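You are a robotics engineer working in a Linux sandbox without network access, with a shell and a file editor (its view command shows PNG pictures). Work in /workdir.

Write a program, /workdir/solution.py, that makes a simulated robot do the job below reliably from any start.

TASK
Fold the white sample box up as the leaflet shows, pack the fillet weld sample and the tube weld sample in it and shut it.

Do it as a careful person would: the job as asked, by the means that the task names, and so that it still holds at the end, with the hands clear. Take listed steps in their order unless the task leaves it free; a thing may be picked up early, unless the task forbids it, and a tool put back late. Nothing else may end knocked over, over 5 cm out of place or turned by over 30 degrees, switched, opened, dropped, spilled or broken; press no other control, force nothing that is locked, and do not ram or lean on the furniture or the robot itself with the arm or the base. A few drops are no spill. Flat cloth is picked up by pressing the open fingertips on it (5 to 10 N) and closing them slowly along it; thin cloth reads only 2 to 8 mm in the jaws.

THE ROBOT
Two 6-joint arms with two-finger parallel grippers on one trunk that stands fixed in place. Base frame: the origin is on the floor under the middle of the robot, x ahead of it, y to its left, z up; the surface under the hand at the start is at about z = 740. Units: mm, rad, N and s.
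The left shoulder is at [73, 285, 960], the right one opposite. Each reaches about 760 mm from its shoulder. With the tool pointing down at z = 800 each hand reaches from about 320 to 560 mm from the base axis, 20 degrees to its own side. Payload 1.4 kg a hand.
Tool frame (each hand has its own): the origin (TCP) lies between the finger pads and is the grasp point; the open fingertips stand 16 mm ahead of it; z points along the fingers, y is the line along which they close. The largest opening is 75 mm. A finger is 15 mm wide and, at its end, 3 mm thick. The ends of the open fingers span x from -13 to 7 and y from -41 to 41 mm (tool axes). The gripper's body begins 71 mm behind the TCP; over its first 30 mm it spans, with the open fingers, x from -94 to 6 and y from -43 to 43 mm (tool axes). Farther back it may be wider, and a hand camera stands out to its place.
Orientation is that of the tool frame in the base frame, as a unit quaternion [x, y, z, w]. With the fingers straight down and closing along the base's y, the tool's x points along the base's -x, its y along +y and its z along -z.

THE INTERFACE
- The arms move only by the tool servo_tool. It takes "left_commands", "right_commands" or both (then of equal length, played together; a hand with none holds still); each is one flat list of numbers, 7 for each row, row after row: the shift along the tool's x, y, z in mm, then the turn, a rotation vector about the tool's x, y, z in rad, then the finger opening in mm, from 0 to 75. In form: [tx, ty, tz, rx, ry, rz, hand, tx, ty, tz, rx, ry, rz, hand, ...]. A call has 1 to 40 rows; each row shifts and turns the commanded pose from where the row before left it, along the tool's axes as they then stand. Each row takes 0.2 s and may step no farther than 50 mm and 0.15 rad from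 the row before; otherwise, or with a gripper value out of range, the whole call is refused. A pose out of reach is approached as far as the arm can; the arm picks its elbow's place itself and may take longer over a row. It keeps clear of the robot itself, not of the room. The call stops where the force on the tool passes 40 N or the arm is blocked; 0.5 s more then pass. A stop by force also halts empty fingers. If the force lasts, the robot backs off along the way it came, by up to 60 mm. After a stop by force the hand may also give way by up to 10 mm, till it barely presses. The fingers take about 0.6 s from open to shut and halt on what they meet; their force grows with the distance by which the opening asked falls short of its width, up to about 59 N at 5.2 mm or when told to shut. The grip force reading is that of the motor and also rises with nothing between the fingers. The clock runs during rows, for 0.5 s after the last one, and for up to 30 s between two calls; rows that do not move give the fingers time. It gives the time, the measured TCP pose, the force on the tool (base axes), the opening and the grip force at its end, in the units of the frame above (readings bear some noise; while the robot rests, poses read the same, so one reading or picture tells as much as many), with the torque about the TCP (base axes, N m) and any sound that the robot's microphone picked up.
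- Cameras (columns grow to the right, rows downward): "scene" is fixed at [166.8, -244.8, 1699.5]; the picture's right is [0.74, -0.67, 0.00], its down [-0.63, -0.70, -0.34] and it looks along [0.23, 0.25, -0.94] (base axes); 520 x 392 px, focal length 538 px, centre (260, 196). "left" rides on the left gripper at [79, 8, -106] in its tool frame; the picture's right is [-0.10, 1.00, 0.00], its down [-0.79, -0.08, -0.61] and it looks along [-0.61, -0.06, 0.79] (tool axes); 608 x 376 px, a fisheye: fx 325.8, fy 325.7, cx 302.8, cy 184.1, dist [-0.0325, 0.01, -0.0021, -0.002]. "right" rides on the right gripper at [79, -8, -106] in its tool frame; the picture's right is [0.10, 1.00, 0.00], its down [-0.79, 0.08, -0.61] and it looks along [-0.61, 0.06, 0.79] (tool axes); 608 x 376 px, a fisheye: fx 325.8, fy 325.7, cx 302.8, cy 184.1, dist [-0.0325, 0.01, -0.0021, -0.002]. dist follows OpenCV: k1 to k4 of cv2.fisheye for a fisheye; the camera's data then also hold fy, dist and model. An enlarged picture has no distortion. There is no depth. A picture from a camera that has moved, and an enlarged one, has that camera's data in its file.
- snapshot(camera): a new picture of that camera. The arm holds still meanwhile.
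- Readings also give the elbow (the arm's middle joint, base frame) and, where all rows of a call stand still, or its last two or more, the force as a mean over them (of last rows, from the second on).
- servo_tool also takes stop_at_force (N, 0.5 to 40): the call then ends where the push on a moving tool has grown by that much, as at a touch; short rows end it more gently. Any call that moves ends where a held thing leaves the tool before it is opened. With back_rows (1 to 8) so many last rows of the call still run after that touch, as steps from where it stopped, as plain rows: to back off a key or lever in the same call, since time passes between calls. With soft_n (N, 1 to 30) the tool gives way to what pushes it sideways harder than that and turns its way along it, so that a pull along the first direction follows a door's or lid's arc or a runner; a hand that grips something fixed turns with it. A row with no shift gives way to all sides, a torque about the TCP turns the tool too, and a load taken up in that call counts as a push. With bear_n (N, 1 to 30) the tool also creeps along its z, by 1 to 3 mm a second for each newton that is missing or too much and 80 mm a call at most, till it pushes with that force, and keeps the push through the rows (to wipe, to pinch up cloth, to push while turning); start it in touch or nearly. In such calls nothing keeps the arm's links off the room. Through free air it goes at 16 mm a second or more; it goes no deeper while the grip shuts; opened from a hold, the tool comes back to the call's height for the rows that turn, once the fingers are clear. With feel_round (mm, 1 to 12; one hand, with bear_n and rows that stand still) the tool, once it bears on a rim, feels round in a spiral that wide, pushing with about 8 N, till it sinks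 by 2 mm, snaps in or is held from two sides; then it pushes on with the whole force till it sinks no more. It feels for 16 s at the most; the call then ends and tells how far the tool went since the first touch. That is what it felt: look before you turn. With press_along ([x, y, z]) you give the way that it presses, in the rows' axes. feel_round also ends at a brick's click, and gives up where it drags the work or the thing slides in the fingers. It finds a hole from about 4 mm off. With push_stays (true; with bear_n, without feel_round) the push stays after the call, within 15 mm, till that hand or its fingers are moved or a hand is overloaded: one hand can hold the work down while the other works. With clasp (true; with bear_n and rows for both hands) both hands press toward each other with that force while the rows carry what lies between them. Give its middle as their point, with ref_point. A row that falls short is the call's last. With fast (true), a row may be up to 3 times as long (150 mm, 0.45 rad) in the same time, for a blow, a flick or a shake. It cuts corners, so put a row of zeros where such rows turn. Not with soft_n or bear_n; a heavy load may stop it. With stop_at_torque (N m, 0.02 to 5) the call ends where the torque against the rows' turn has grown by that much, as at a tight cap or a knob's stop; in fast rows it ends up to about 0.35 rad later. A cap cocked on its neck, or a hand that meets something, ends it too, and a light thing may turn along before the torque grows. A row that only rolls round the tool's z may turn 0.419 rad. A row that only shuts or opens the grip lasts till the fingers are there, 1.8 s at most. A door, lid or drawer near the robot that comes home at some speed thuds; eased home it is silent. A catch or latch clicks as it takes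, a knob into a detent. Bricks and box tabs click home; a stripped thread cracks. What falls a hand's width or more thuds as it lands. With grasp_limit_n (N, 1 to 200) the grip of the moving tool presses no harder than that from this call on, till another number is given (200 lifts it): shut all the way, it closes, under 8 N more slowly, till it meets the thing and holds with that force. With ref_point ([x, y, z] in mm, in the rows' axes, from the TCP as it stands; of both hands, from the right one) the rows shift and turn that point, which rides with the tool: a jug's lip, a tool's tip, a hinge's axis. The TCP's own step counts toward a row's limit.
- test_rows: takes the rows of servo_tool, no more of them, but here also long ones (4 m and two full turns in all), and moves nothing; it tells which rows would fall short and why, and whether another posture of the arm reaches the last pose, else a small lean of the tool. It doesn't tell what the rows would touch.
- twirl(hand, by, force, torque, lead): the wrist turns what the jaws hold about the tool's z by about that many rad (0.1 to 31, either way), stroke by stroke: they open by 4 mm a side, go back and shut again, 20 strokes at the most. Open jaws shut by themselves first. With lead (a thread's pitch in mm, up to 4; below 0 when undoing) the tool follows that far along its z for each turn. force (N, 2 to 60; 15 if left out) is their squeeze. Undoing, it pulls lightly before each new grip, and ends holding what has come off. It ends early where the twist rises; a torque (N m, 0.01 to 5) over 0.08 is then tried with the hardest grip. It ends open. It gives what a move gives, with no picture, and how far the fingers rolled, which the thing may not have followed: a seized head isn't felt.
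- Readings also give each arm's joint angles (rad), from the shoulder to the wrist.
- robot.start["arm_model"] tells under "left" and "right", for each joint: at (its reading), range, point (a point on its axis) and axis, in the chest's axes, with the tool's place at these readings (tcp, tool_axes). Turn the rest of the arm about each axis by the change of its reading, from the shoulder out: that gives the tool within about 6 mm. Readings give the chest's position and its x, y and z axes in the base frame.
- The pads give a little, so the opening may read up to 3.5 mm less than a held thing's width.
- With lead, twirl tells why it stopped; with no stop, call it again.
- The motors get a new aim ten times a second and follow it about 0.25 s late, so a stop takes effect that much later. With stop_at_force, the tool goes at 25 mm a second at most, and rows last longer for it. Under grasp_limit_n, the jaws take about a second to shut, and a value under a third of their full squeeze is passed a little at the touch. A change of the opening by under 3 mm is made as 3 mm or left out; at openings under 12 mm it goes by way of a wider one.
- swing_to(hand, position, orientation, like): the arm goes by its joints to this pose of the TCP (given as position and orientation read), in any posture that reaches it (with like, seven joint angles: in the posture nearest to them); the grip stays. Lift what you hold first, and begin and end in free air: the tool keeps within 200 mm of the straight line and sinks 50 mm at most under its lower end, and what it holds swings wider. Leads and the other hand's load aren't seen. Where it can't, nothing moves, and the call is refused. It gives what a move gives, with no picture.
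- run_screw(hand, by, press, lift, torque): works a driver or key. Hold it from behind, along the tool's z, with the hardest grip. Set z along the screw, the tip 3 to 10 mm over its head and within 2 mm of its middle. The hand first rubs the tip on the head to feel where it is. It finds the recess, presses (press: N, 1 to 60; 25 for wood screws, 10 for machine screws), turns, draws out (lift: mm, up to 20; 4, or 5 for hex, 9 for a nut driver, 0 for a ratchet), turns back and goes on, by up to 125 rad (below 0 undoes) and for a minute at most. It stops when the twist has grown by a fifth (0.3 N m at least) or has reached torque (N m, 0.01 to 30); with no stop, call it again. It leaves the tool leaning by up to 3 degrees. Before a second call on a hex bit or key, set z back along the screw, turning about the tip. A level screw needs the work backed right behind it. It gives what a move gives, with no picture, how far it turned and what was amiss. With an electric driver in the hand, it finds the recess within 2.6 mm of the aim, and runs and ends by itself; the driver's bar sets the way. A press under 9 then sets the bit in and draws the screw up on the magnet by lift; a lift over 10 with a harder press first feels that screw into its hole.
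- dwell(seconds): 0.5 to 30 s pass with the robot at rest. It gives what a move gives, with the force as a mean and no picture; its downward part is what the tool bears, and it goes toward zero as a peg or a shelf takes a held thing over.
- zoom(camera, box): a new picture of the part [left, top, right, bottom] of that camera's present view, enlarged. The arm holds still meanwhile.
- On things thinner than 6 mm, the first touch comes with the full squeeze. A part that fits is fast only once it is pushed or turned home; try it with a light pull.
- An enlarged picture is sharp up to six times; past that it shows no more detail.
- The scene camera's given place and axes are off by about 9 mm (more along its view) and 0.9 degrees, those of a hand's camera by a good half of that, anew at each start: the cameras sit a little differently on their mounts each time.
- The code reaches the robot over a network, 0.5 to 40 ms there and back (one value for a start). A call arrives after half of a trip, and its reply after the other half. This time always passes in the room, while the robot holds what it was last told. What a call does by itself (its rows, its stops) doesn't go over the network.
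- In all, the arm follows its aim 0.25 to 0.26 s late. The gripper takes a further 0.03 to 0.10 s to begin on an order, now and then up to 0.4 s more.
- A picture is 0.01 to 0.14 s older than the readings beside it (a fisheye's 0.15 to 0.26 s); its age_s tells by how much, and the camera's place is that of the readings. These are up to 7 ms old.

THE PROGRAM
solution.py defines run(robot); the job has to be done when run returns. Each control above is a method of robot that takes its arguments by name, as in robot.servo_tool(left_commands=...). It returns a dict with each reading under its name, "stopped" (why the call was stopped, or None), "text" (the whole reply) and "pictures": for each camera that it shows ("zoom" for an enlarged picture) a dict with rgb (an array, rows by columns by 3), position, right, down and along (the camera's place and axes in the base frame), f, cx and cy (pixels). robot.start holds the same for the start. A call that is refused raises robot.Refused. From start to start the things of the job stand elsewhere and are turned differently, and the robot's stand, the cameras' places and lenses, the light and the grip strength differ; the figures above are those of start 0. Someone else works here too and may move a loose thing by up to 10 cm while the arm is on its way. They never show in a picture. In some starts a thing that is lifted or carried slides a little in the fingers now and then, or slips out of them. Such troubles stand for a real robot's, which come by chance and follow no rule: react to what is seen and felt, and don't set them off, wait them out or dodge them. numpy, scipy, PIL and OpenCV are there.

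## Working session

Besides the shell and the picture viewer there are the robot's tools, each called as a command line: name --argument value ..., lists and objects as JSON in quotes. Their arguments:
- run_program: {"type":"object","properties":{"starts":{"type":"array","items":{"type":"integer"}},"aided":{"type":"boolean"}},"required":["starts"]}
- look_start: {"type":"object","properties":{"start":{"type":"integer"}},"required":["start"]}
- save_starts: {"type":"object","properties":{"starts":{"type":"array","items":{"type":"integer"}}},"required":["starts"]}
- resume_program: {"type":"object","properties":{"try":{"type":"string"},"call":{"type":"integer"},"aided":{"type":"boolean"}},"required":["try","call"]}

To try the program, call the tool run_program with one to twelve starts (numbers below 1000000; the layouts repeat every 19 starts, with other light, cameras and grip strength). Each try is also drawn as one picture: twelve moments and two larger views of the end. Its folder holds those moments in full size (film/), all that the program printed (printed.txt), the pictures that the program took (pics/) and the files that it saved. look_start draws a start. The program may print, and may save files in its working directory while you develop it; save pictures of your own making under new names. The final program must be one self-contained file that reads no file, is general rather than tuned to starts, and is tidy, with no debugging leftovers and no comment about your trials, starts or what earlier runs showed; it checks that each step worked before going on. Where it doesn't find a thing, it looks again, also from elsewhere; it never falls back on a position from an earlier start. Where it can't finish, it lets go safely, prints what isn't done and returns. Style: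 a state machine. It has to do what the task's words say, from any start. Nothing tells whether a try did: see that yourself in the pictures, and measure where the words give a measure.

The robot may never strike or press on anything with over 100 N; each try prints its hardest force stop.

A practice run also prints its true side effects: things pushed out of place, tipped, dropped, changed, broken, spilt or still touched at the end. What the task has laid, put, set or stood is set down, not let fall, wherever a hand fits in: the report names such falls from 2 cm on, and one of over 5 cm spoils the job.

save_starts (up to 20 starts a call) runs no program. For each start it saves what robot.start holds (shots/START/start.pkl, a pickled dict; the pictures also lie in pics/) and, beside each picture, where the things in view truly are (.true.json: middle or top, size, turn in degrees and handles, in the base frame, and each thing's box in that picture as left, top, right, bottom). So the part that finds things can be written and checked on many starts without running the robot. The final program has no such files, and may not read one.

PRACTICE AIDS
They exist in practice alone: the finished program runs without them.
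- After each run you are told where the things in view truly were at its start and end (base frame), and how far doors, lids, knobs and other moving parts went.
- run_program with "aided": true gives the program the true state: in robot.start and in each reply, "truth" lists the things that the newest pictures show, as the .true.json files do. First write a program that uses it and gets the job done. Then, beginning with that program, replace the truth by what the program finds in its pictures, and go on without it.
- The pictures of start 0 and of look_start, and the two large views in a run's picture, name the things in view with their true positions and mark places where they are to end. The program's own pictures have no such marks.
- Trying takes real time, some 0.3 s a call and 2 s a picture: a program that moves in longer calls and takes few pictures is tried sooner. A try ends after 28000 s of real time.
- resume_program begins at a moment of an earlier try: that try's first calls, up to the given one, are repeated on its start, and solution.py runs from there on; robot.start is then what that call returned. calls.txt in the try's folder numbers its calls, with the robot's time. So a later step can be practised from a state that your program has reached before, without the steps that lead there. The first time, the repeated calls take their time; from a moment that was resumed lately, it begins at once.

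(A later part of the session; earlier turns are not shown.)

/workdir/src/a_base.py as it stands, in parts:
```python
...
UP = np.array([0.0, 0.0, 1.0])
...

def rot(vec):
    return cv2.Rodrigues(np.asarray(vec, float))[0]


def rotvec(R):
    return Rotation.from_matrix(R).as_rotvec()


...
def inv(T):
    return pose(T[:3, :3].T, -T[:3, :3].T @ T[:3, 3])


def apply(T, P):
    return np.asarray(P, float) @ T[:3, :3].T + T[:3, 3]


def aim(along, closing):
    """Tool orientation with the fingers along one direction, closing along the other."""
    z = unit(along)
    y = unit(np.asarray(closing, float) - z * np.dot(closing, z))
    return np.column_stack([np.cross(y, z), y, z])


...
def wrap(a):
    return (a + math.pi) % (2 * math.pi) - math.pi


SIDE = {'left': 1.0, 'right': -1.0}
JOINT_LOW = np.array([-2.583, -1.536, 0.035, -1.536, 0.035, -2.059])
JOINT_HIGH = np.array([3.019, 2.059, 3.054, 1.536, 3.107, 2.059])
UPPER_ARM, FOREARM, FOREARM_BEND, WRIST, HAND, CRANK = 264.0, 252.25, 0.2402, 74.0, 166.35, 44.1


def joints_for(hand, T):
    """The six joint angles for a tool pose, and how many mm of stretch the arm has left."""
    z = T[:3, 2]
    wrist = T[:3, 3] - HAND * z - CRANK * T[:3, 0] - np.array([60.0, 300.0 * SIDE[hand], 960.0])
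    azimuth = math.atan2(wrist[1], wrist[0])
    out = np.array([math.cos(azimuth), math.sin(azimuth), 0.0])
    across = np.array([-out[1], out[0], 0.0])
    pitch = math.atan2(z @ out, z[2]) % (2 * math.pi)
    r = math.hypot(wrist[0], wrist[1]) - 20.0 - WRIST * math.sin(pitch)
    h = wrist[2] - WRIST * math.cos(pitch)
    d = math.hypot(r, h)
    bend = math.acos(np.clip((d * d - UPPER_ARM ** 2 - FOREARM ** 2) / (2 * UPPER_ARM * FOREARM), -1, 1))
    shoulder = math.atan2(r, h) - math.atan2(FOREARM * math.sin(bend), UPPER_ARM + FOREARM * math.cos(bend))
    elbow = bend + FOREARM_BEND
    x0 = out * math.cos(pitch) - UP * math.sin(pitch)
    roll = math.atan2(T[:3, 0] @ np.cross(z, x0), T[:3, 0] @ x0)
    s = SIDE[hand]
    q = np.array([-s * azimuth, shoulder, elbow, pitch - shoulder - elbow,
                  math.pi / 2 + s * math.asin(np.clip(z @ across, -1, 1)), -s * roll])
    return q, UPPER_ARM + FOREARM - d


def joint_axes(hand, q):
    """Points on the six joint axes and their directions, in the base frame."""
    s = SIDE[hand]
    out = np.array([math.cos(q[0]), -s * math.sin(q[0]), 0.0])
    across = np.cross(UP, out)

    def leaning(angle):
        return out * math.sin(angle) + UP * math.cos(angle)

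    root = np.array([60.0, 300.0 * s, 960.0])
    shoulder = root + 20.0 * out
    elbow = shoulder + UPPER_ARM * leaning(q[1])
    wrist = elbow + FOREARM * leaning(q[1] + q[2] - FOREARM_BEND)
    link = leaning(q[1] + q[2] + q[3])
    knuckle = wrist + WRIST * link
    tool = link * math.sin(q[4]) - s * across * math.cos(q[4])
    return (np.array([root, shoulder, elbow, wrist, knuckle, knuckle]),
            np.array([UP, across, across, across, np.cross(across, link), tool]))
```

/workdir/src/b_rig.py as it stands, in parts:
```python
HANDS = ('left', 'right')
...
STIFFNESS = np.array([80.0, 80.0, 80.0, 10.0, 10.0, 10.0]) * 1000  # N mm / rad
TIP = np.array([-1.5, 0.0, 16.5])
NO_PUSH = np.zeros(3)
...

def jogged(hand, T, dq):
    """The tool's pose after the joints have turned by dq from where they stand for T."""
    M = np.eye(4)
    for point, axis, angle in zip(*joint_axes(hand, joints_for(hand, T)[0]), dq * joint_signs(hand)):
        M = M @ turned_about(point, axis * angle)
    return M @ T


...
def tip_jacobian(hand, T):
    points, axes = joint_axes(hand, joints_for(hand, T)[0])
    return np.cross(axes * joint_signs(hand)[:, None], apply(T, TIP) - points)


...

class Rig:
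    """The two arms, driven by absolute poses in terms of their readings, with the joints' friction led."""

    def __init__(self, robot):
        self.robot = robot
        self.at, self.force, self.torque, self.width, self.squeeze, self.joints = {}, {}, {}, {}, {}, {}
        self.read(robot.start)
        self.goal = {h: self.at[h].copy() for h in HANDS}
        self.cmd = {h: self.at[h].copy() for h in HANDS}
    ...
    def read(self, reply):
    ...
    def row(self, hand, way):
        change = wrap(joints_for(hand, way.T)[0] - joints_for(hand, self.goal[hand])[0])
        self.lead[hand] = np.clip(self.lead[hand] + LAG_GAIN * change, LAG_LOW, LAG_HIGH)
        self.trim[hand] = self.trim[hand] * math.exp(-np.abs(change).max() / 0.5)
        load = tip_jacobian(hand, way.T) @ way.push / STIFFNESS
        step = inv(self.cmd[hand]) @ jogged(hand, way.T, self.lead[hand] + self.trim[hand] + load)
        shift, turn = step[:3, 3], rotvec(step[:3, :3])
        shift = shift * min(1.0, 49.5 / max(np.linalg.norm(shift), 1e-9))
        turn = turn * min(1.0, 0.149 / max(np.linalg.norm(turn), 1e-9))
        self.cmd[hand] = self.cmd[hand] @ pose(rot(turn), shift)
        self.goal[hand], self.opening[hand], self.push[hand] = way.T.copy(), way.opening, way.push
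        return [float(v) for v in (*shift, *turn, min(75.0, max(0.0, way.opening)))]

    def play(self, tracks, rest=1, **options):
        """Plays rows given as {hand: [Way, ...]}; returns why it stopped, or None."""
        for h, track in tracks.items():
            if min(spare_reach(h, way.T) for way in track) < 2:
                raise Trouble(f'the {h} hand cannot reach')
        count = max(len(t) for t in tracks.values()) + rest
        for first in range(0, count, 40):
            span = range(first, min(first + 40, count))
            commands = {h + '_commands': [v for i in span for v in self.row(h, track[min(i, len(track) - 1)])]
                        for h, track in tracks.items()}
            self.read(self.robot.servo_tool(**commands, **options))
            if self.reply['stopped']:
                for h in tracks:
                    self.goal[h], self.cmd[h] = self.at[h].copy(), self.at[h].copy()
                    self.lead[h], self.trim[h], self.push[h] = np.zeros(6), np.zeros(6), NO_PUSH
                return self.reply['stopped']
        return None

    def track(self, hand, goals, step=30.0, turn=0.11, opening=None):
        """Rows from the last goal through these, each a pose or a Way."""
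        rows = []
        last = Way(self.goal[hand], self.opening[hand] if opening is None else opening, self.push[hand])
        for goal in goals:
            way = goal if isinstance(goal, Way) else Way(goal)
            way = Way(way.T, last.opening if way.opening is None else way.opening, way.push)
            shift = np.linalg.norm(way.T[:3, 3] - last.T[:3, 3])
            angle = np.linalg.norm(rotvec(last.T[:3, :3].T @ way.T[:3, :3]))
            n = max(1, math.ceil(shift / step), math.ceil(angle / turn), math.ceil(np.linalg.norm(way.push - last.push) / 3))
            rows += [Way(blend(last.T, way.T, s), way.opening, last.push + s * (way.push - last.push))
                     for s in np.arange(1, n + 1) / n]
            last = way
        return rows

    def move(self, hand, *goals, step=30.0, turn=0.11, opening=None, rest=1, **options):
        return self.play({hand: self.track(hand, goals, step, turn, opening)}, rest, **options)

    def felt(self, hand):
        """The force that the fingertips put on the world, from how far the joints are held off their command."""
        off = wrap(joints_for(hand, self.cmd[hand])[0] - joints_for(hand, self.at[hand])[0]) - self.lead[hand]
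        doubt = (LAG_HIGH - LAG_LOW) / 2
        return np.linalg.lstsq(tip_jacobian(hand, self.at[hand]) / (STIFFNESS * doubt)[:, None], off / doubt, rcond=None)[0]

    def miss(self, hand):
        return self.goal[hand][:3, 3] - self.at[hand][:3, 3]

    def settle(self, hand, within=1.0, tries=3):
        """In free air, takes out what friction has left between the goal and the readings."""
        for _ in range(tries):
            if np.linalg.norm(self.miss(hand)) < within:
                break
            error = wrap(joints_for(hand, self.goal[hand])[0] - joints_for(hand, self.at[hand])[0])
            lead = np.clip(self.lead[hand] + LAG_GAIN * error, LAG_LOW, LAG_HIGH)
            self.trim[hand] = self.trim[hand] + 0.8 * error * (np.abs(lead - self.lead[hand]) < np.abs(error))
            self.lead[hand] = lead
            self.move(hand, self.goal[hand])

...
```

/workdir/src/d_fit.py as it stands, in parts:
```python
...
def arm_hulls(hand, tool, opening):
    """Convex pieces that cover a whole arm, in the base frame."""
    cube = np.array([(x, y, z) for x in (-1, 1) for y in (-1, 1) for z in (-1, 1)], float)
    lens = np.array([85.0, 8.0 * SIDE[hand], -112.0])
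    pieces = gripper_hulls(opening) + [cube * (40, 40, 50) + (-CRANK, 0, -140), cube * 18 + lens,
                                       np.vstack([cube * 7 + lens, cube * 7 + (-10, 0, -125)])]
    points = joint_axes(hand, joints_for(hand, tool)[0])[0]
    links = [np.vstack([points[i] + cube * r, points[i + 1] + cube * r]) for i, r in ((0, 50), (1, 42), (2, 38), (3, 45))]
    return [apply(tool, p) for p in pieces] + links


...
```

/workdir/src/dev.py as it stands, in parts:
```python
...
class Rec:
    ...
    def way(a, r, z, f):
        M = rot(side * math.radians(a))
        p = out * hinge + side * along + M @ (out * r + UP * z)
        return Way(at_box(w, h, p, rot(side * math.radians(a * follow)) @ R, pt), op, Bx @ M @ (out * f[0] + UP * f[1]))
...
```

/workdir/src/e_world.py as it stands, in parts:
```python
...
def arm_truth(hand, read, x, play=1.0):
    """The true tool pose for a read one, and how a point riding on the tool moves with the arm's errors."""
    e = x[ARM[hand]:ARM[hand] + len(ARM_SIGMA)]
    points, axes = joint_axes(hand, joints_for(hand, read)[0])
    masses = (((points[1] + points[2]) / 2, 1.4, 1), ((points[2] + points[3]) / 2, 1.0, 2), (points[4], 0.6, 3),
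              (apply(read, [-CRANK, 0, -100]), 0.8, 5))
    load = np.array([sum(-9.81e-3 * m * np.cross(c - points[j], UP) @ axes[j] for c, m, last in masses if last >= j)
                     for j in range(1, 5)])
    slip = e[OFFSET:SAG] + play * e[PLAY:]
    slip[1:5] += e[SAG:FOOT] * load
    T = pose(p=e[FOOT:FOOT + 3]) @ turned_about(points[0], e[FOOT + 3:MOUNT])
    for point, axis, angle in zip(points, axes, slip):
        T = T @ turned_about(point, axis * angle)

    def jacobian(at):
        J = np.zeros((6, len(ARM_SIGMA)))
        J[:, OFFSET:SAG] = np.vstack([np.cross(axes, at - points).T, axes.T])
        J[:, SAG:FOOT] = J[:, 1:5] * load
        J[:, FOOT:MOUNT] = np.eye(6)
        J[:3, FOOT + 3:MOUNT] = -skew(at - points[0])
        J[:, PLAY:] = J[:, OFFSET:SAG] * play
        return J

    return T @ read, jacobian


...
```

```bash
cd /workdir
cp -r src tmp/src_old
python3 - <<'E'
s=open('src/a_base.py').read()
s=s[:s.index('def joints_for')]+'''def joints_for(hand, T):
    """The six joint angles for tool poses, and how many mm of stretch the arm has left."""
    s, x, z = SIDE[hand], T[..., :3, 0], T[..., :3, 2]
    knuckle = T[..., :3, 3] - HAND * z - CRANK * x - ROOT * [1, s, 1]
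    azimuth = np.arctan2(knuckle[..., 1], knuckle[..., 0])
    out, across = level(azimuth), level(azimuth + math.pi / 2)
    pitch = np.arctan2(dot(z, out), z[..., 2]) % (2 * math.pi)
    r = dot(knuckle, out) - SHOULDER - WRIST * np.sin(pitch)
    h = knuckle[..., 2] - WRIST * np.cos(pitch)
    d = np.hypot(r, h)
    bend = np.arccos(np.clip((d * d - UPPER_ARM ** 2 - FOREARM ** 2) / (2 * UPPER_ARM * FOREARM), -1, 1))
    shoulder = np.arctan2(r, h) - np.arctan2(FOREARM * np.sin(bend), UPPER_ARM + FOREARM * np.cos(bend))
    elbow = bend + FOREARM_BEND
    ahead = tipped(out, pitch + math.pi / 2)
    roll = np.arctan2(dot(x, cross(z, ahead)), dot(x, ahead))
    yaw = math.pi / 2 + s * np.arcsin(np.clip(dot(z, across), -1, 1))
    return np.stack([-s * azimuth, shoulder, elbow, pitch - shoulder - elbow, yaw, -s * roll], -1), UPPER_ARM + FOREARM - d


def arm_at(hand, q):
    """For joint angles: the tool's pose, points on the six joint axes, and their directions."""
    s = SIDE[hand]
    out, across = level(-s * q[..., 0]), level(math.pi / 2 - s * q[..., 0])
    root = ROOT * [1, s, 1] + 0 * out
    shoulder = root + SHOULDER * out
    elbow = shoulder + UPPER_ARM * tipped(out, q[..., 1])
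    wrist = elbow + FOREARM * tipped(out, q[..., 1] + q[..., 2] - FOREARM_BEND)
    pitch = q[..., 1:4].sum(-1)
    link, ahead = tipped(out, pitch), tipped(out, pitch + math.pi / 2)
    knuckle = wrist + WRIST * link
    z = link * np.sin(q[..., 4:5]) - s * across * np.cos(q[..., 4:5])
    x = ahead * np.cos(q[..., 5:]) - s * cross(z, ahead) * np.sin(q[..., 5:])
    T = np.zeros(q.shape[:-1] + (4, 4))
    T[..., :3, :] = np.stack([x, cross(z, x), z, knuckle + HAND * z + CRANK * x], -1)
    T[..., 3, 3] = 1
    return (T, np.stack([root, shoulder, elbow, wrist, knuckle, knuckle], -2),
            np.stack([-s * UP + 0 * out, across, across, across, -s * ahead, -s * z], -2))


def joint_axes(hand, T):
    return arm_at(hand, joints_for(hand, T)[0])[1:]
'''
s=s.replace("UPPER_ARM, FOREARM, FOREARM_BEND, WRIST, HAND, CRANK = 264.0,","ROOT = np.array([60.0, 300.0, 960.0])\nSHOULDER, UPPER_ARM, FOREARM, FOREARM_BEND, WRIST, HAND, CRANK = 20.0, 264.0,")
s=s.replace('''def rot(vec):''','''def dot(a, b):
    return np.sum(a * b, -1)


def cross(a, b):
    a, b = np.asarray(a, float), np.asarray(b, float)
    return a[..., [1, 2, 0]] * b[..., [2, 0, 1]] - a[..., [2, 0, 1]] * b[..., [1, 2, 0]]


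def level(azimuth):
    return np.stack([np.cos(azimuth), np.sin(azimuth), 0.0 * azimuth], -1)


def tipped(out, angle):
    """Straight up, tipped toward out by an angle."""
    angle = np.asarray(angle)[..., None]
    return out * np.sin(angle) + UP * np.cos(angle)


def rot(vec):''').replace('np.cross(y, z)','cross(y, z)')
s=s.replace('''def rotvec(R):''','''def about(axis, degrees):
    return rot(np.asarray(axis, float) * math.radians(degrees))


def rotvec(R):''')
open('src/a_base.py','w').write(s)
for f in ('src/d_fit.py','src/e_world.py'):
    t=open(f).read().replace('joint_axes(hand, joints_for(hand, tool)[0])','joint_axes(hand, tool)').replace('joint_axes(hand, joints_for(hand, read)[0])','joint_axes(hand, read)').replace('np.cross(','cross(')
    open(f,'w').write(t)
s=open('src/b_rig.py').read()
a,b=s.index('def jogged'),s.index('class Rig')
s=s[:a]+'''def tip_jacobian(hand, q):
    T, points, axes = arm_at(hand, q)
    tip = T[..., :3, :3] @ TIP + T[..., :3, 3]
    return cross(axes, tip[..., None, :] - points)


def loaded(hand, q, push):
    """The joint command that makes the fingertips push with a force while the joints stand at q."""
    return q + dot(tip_jacobian(hand, q), push[..., None, :]) / STIFFNESS


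def spare_turn(q):
    """How far the joints are from their ends, in half degrees, which weigh like mm of clearance."""
    return 2 * np.degrees(np.minimum(q - JOINT_LOW, JOINT_HIGH - q)).min(-1)


def spare_reach(hand, T):
    q, stretch = joints_for(hand, T)
    return np.minimum(2 * stretch, spare_turn(q))


'''+s[b:]
s=s.replace('''        change = wrap(joints_for(hand, way.T)[0] - joints_for(hand, self.goal[hand])[0])
''','''        q = joints_for(hand, way.T)[0]
        change = wrap(q - joints_for(hand, self.goal[hand])[0])
''').replace('''        load = tip_jacobian(hand, way.T) @ way.push / STIFFNESS
        step = inv(self.cmd[hand]) @ jogged(hand, way.T, self.lead[hand] + self.trim[hand] + load)
''','''        step = inv(self.cmd[hand]) @ arm_at(hand, loaded(hand, q, way.push) + self.lead[hand] + self.trim[hand])[0]
''').replace('''            if self.reply['stopped']:
                for h in tracks:
                    self.goal[h], self.cmd[h] = self.at[h].copy(), self.at[h].copy()
                    self.lead[h], self.trim[h], self.push[h] = np.zeros(6), np.zeros(6), NO_PUSH
                return self.reply['stopped']
        return None
''','''            short = [h for h in tracks if f'{h} hand out of reach' in self.reply['text']]
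            for h in HANDS if self.reply['stopped'] else short:
                self.lose_track(h)
            if self.reply['stopped'] or short:
                return self.reply['stopped'] or 'out of reach'
        return None

    def lose_track(self, hand):
        """The robot has put its own command in place of ours: start again from the readings."""
        self.goal[hand], self.push[hand], self.trim[hand] = self.at[hand].copy(), NO_PUSH, np.zeros(6)
        self.cmd[hand] = arm_at(hand, joints_for(hand, self.at[hand])[0] + self.lead[hand])[0]
''').replace('''        off = wrap(joints_for(hand, self.cmd[hand])[0] - joints_for(hand, self.at[hand])[0]) - self.lead[hand]
''','''        q = joints_for(hand, self.at[hand])[0]
        off = wrap(joints_for(hand, self.cmd[hand])[0] - q) - self.lead[hand]
''').replace('tip_jacobian(hand, self.at[hand])','tip_jacobian(hand, q)').replace('''            if np.linalg.norm(self.miss(hand)) < within:
                break
''','''            goal, miss = self.goal[hand], np.linalg.norm(self.miss(hand))
            if miss > 6 or np.linalg.norm(rotvec(goal[:3, :3].T @ self.at[hand][:3, :3])) > 0.03:
                self.lose_track(hand)
                self.move(hand, goal)
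                continue
            if miss < within:
                break
''').replace('''            n = max(1, math.ceil(shift / step), math.ceil(angle / turn), math.ceil(np.linalg.norm(way.push - last.push) / 3))
''','''            n = max(1, math.ceil(shift / step), math.ceil(angle / turn), math.ceil(np.linalg.norm(way.push - last.push) / 3))
''')
open('src/b_rig.py','w').write(s)
E
cat > t11.py <<'E'
exec(open('viz.py').read())
D=pickle.load(open('runs/008_start16/data.pkl','rb'))
for d in D[1:9:3]:
  for h in HANDS:
    q=joints_for(h,d['at'][h])[0];T,P,A=arm_at(h,q)
    print(np.abs(T-d['at'][h]).max().round(6),np.degrees(q-d['joints'][h]))
    J=tip_jacobian(h,q);Jn=np.array([(apply(arm_at(h,q+1e-5*e)[0],TIP)-apply(T,TIP))/1e-5 for e in np.eye(6)]);print(np.abs(J-Jn).max())
E
python3 t11.py
```

```text
0.0 [ 0. -0. -0. -0.  0. -0.]
0.001560118926619225
0.0 [ 0.1  0.  -0.   0.1  0.   0. ]
0.0014482572413498929
0.0 [ 0. -0.  0. -0.  0.  0.]
0.0014406724376954116
0.0 [-0.   0.1 -0.2  0.1 -0.1  0. ]
0.0016847092636851357
0.0 [ 0.   0.  -0.1  0.1  0.   0. ]
0.0014366506497651699
0.0 [ 0.1 -0.   0.   0.   0.  -0.1]
0.002170970434804076
```

```bash
cd /workdir; ls; ls src; wc -l src/*
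```

```text
exp1.py
exp2.py
exp3.py
exp4.py
exp5.py
exp6.py
geo.py
last.sh
mk.sh
mont.py
pics
rect.py
rect2.py
runs
shots
solution.py
src
start0
t1.py
t10.py
t11.py
t2.py
t3.py
t4.py
t5.py
t6.py
t7.py
t8.py
t9.py
tmp
top.py
viz.py
a_base.py
b_rig.py
c_model.py
d_fit.py
dev.py
e_world.py
  124 src/a_base.py
  161 src/b_rig.py
   88 src/c_model.py
  179 src/d_fit.py
  122 src/dev.py
  228 src/e_world.py
  902 total
```

```bash
cd /workdir; cat src/a_base.py src/b_rig.py
```

```text
import math
import numpy as np
import cv2
from scipy.spatial.transform import Rotation

UP = np.array([0.0, 0.0, 1.0])


def unit(v):
    v = np.asarray(v, float)
    return v / np.linalg.norm(v)


def dot(a, b):
    return np.sum(a * b, -1)


def cross(a, b):
    a, b = np.asarray(a, float), np.asarray(b, float)
    return a[..., [1, 2, 0]] * b[..., [2, 0, 1]] - a[..., [2, 0, 1]] * b[..., [1, 2, 0]]


def level(azimuth):
    return np.stack([np.cos(azimuth), np.sin(azimuth), 0.0 * azimuth], -1)


def tipped(out, angle):
    """Straight up, tipped toward out by an angle."""
    angle = np.asarray(angle)[..., None]
    return out * np.sin(angle) + UP * np.cos(angle)


def rot(vec):
    return cv2.Rodrigues(np.asarray(vec, float))[0]


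def about(axis, degrees):
    return rot(np.asarray(axis, float) * math.radians(degrees))


def rotvec(R):
    return Rotation.from_matrix(R).as_rotvec()


def pose(R=None, p=(0, 0, 0)):
    T = np.eye(4)
    if R is not None:
        T[:3, :3] = R
    T[:3, 3] = p
    return T


def inv(T):
    return pose(T[:3, :3].T, -T[:3, :3].T @ T[:3, 3])


def apply(T, P):
    return np.asarray(P, float) @ T[:3, :3].T + T[:3, 3]


def aim(along, closing):
    """Tool orientation with the fingers along one direction, closing along the other."""
    z = unit(along)
    y = unit(np.asarray(closing, float) - z * np.dot(closing, z))
    return np.column_stack([cross(y, z), y, z])


def blend(A, B, s):
    turn = rotvec(A[:3, :3].T @ B[:3, :3])
    return pose(A[:3, :3] @ rot(s * turn), A[:3, 3] + s * (B[:3, 3] - A[:3, 3]))


def wrap(a):
    return (a + math.pi) % (2 * math.pi) - math.pi


SIDE = {'left': 1.0, 'right': -1.0}
JOINT_LOW = np.array([-2.583, -1.536, 0.035, -1.536, 0.035, -2.059])
JOINT_HIGH = np.array([3.019, 2.059, 3.054, 1.536, 3.107, 2.059])
ROOT = np.array([60.0, 300.0, 960.0])
SHOULDER, UPPER_ARM, FOREARM, FOREARM_BEND, WRIST, HAND, CRANK = 20.0, 264.0, 252.25, 0.2402, 74.0, 166.35, 44.1


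def joints_for(hand, T):
    """The six joint angles for tool poses, and how many mm of stretch the arm has left."""
    s, x, z = SIDE[hand], T[..., :3, 0], T[..., :3, 2]
    knuckle = T[..., :3, 3] - HAND * z - CRANK * x - ROOT * [1, s, 1]
    azimuth = np.arctan2(knuckle[..., 1], knuckle[..., 0])
    out, across = level(azimuth), level(azimuth + math.pi / 2)
    pitch = np.arctan2(dot(z, out), z[..., 2]) % (2 * math.pi)
    r = dot(knuckle, out) - SHOULDER - WRIST * np.sin(pitch)
    h = knuckle[..., 2] - WRIST * np.cos(pitch)
    d = np.hypot(r, h)
    bend = np.arccos(np.clip((d * d - UPPER_ARM ** 2 - FOREARM ** 2) / (2 * UPPER_ARM * FOREARM), -1, 1))
    shoulder = np.arctan2(r, h) - np.arctan2(FOREARM * np.sin(bend), UPPER_ARM + FOREARM * np.cos(bend))
    elbow = bend + FOREARM_BEND
    ahead = tipped(out, pitch + math.pi / 2)
    roll = np.arctan2(dot(x, cross(z, ahead)), dot(x, ahead))
    yaw = math.pi / 2 + s * np.arcsin(np.clip(dot(z, across), -1, 1))
    return np.stack([-s * azimuth, shoulder, elbow, pitch - shoulder - elbow, yaw, -s * roll], -1), UPPER_ARM + FOREARM - d


def arm_at(hand, q):
    """For joint angles: the tool's pose, points on the six joint axes, and their directions."""
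    s = SIDE[hand]
    out, across = level(-s * q[..., 0]), level(math.pi / 2 - s * q[..., 0])
    root = ROOT * [1, s, 1] + 0 * out
    shoulder = root + SHOULDER * out
    elbow = shoulder + UPPER_ARM * tipped(out, q[..., 1])
    wrist = elbow + FOREARM * tipped(out, q[..., 1] + q[..., 2] - FOREARM_BEND)
    pitch = q[..., 1:4].sum(-1)
    link, ahead = tipped(out, pitch), tipped(out, pitch + math.pi / 2)
    knuckle = wrist + WRIST * link
    z = link * np.sin(q[..., 4:5]) - s * across * np.cos(q[..., 4:5])
    x = ahead * np.cos(q[..., 5:]) - s * cross(z, ahead) * np.sin(q[..., 5:])
    T = np.zeros(q.shape[:-1] + (4, 4))
    T[..., :3, :] = np.stack([x, cross(z, x), z, knuckle + HAND * z + CRANK * x], -1)
    T[..., 3, 3] = 1
    return (T, np.stack([root, shoulder, elbow, wrist, knuckle, knuckle], -2),
            np.stack([-s * UP + 0 * out, across, across, across, -s * ahead, -s * z], -2))


def joint_axes(hand, T):
    return arm_at(hand, joints_for(hand, T)[0])[1:]


HANDS = ('left', 'right')
# How far each joint comes to rest behind its command, going down and going up.
LAG_LOW = np.radians([-0.22, -0.75, -0.75, -0.15, -0.25, -0.45])
LAG_HIGH = np.radians([0.22, 0.75, 0.30, 0.45, 0.25, 0.45])
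LAG_GAIN = 4.0
STIFFNESS = np.array([80.0, 80.0, 80.0, 10.0, 10.0, 10.0]) * 1000  # N mm / rad
TIP = np.array([-1.5, 0.0, 16.5])
NO_PUSH = np.zeros(3)


class Trouble(Exception):
    """A step cannot be done as planned."""


class Way:
    """One stop on a hand's way: tool pose, finger opening, and the force that the fingertips are to put on the world."""

    def __init__(self, T, opening=None, push=NO_PUSH):
        self.T, self.opening, self.push = T, opening, np.asarray(push, float)


def turned_about(point, vec):
    R = rot(vec)
    return pose(R, point - R @ point)


def tip_jacobian(hand, q):
    T, points, axes = arm_at(hand, q)
    tip = T[..., :3, :3] @ TIP + T[..., :3, 3]
    return cross(axes, tip[..., None, :] - points)


def loaded(hand, q, push):
    """The joint command that makes the fingertips push with a force while the joints stand at q."""
    return q + dot(tip_jacobian(hand, q), push[..., None, :]) / STIFFNESS


def spare_turn(q):
    """How far the joints are from their ends, in half degrees, which weigh like mm of clearance."""
    return 2 * np.degrees(np.minimum(q - JOINT_LOW, JOINT_HIGH - q)).min(-1)


def spare_reach(hand, T):
    q, stretch = joints_for(hand, T)
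    return np.minimum(2 * stretch, spare_turn(q))


class Rig:
    """The two arms, driven by absolute poses in terms of their readings, with the joints' friction led."""

    def __init__(self, robot):
        self.robot = robot
        self.at, self.force, self.torque, self.width, self.squeeze, self.joints = {}, {}, {}, {}, {}, {}
        self.read(robot.start)
        self.goal = {h: self.at[h].copy() for h in HANDS}
        self.cmd = {h: self.at[h].copy() for h in HANDS}
        self.lead = {h: np.zeros(6) for h in HANDS}
        self.trim = {h: np.zeros(6) for h in HANDS}
        self.push = {h: NO_PUSH for h in HANDS}
        self.opening = {h: float(self.width[h]) for h in HANDS}

    def read(self, reply):
        self.reply = reply
        for h in HANDS:
            if h + '_position' in reply:
                self.at[h] = pose(Rotation.from_quat(reply[h + '_orientation']).as_matrix(), reply[h + '_position'])
                self.force[h] = np.array(reply[h + '_force'], float)
                self.torque[h] = np.array(reply[h + '_torque'], float)
                self.width[h] = reply[h + '_width']
                self.squeeze[h] = reply[h + '_gripper_force']
                self.joints[h] = np.delete(reply[h + '_joint angles'], 2)

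    def row(self, hand, way):
        q = joints_for(hand, way.T)[0]
        change = wrap(q - joints_for(hand, self.goal[hand])[0])
        self.lead[hand] = np.clip(self.lead[hand] + LAG_GAIN * change, LAG_LOW, LAG_HIGH)
        self.trim[hand] = self.trim[hand] * math.exp(-np.abs(change).max() / 0.5)
        step = inv(self.cmd[hand]) @ arm_at(hand, loaded(hand, q, way.push) + self.lead[hand] + self.trim[hand])[0]
        shift, turn = step[:3, 3], rotvec(step[:3, :3])
        shift = shift * min(1.0, 49.5 / max(np.linalg.norm(shift), 1e-9))
        turn = turn * min(1.0, 0.149 / max(np.linalg.norm(turn), 1e-9))
        self.cmd[hand] = self.cmd[hand] @ pose(rot(turn), shift)
        self.goal[hand], self.opening[hand], self.push[hand] = way.T.copy(), way.opening, way.push
        return [float(v) for v in (*shift, *turn, min(75.0, max(0.0, way.opening)))]

    def play(self, tracks, rest=1, **options):
        """Plays rows given as {hand: [Way, ...]}; returns why it stopped, or None."""
        for h, track in tracks.items():
            if min(spare_reach(h, way.T) for way in track) < 2:
                raise Trouble(f'the {h} hand cannot reach')
        count = max(len(t) for t in tracks.values()) + rest
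        for first in range(0, count, 40):
            span = range(first, min(first + 40, count))
            commands = {h + '_commands': [v for i in span for v in self.row(h, track[min(i, len(track) - 1)])]
                        for h, track in tracks.items()}
            self.read(self.robot.servo_tool(**commands, **options))
            short = [h for h in tracks if f'{h} hand out of reach' in self.reply['text']]
            for h in HANDS if self.reply['stopped'] else short:
                self.lose_track(h)
            if self.reply['stopped'] or short:
                return self.reply['stopped'] or 'out of reach'
        return None

    def lose_track(self, hand):
        """The robot has put its own command in place of ours: start again from the readings."""
        self.goal[hand], self.push[hand], self.trim[hand] = self.at[hand].copy(), NO_PUSH, np.zeros(6)
        self.cmd[hand] = arm_at(hand, joints_for(hand, self.at[hand])[0] + self.lead[hand])[0]

    def track(self, hand, goals, step=30.0, turn=0.11, opening=None):
        """Rows from the last goal through these, each a pose or a Way."""
        rows = []
        last = Way(self.goal[hand], self.opening[hand] if opening is None else opening, self.push[hand])
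        for goal in goals:
            way = goal if isinstance(goal, Way) else Way(goal)
            way = Way(way.T, last.opening if way.opening is None else way.opening, way.push)
            shift = np.linalg.norm(way.T[:3, 3] - last.T[:3, 3])
            angle = np.linalg.norm(rotvec(last.T[:3, :3].T @ way.T[:3, :3]))
            n = max(1, math.ceil(shift / step), math.ceil(angle / turn), math.ceil(np.linalg.norm(way.push - last.push) / 3))
            rows += [Way(blend(last.T, way.T, s), way.opening, last.push + s * (way.push - last.push))
                     for s in np.arange(1, n + 1) / n]
            last = way
        return rows

    def move(self, hand, *goals, step=30.0, turn=0.11, opening=None, rest=1, **options):
        return self.play({hand: self.track(hand, goals, step, turn, opening)}, rest, **options)

    def felt(self, hand):
        """The force that the fingertips put on the world, from how far the joints are held off their command."""
        q = joints_for(hand, self.at[hand])[0]
        off = wrap(joints_for(hand, self.cmd[hand])[0] - q) - self.lead[hand]
        doubt = (LAG_HIGH - LAG_LOW) / 2
        return np.linalg.lstsq(tip_jacobian(hand, q) / (STIFFNESS * doubt)[:, None], off / doubt, rcond=None)[0]

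    def miss(self, hand):
        return self.goal[hand][:3, 3] - self.at[hand][:3, 3]

    def settle(self, hand, within=1.0, tries=3):
        """In free air, takes out what friction has left between the goal and the readings."""
        for _ in range(tries):
            goal, miss = self.goal[hand], np.linalg.norm(self.miss(hand))
            if miss > 6 or np.linalg.norm(rotvec(goal[:3, :3].T @ self.at[hand][:3, :3])) > 0.03:
                self.lose_track(hand)
                self.move(hand, goal)
                continue
            if miss < within:
                break
            error = wrap(joints_for(hand, self.goal[hand])[0] - joints_for(hand, self.at[hand])[0])
            lead = np.clip(self.lead[hand] + LAG_GAIN * error, LAG_LOW, LAG_HIGH)
            self.trim[hand] = self.trim[hand] + 0.8 * error * (np.abs(lead - self.lead[hand]) < np.abs(error))
            self.lead[hand] = lead
            self.move(hand, self.goal[hand])

    def snap(self, camera):
        self.reply = self.robot.snapshot(camera=camera)
        return self.reply['pictures'][camera]

    def zoom(self, camera, box):
        self.reply = self.robot.zoom(camera=camera, box=[int(v) for v in box])
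        return self.reply['pictures']['zoom']
```

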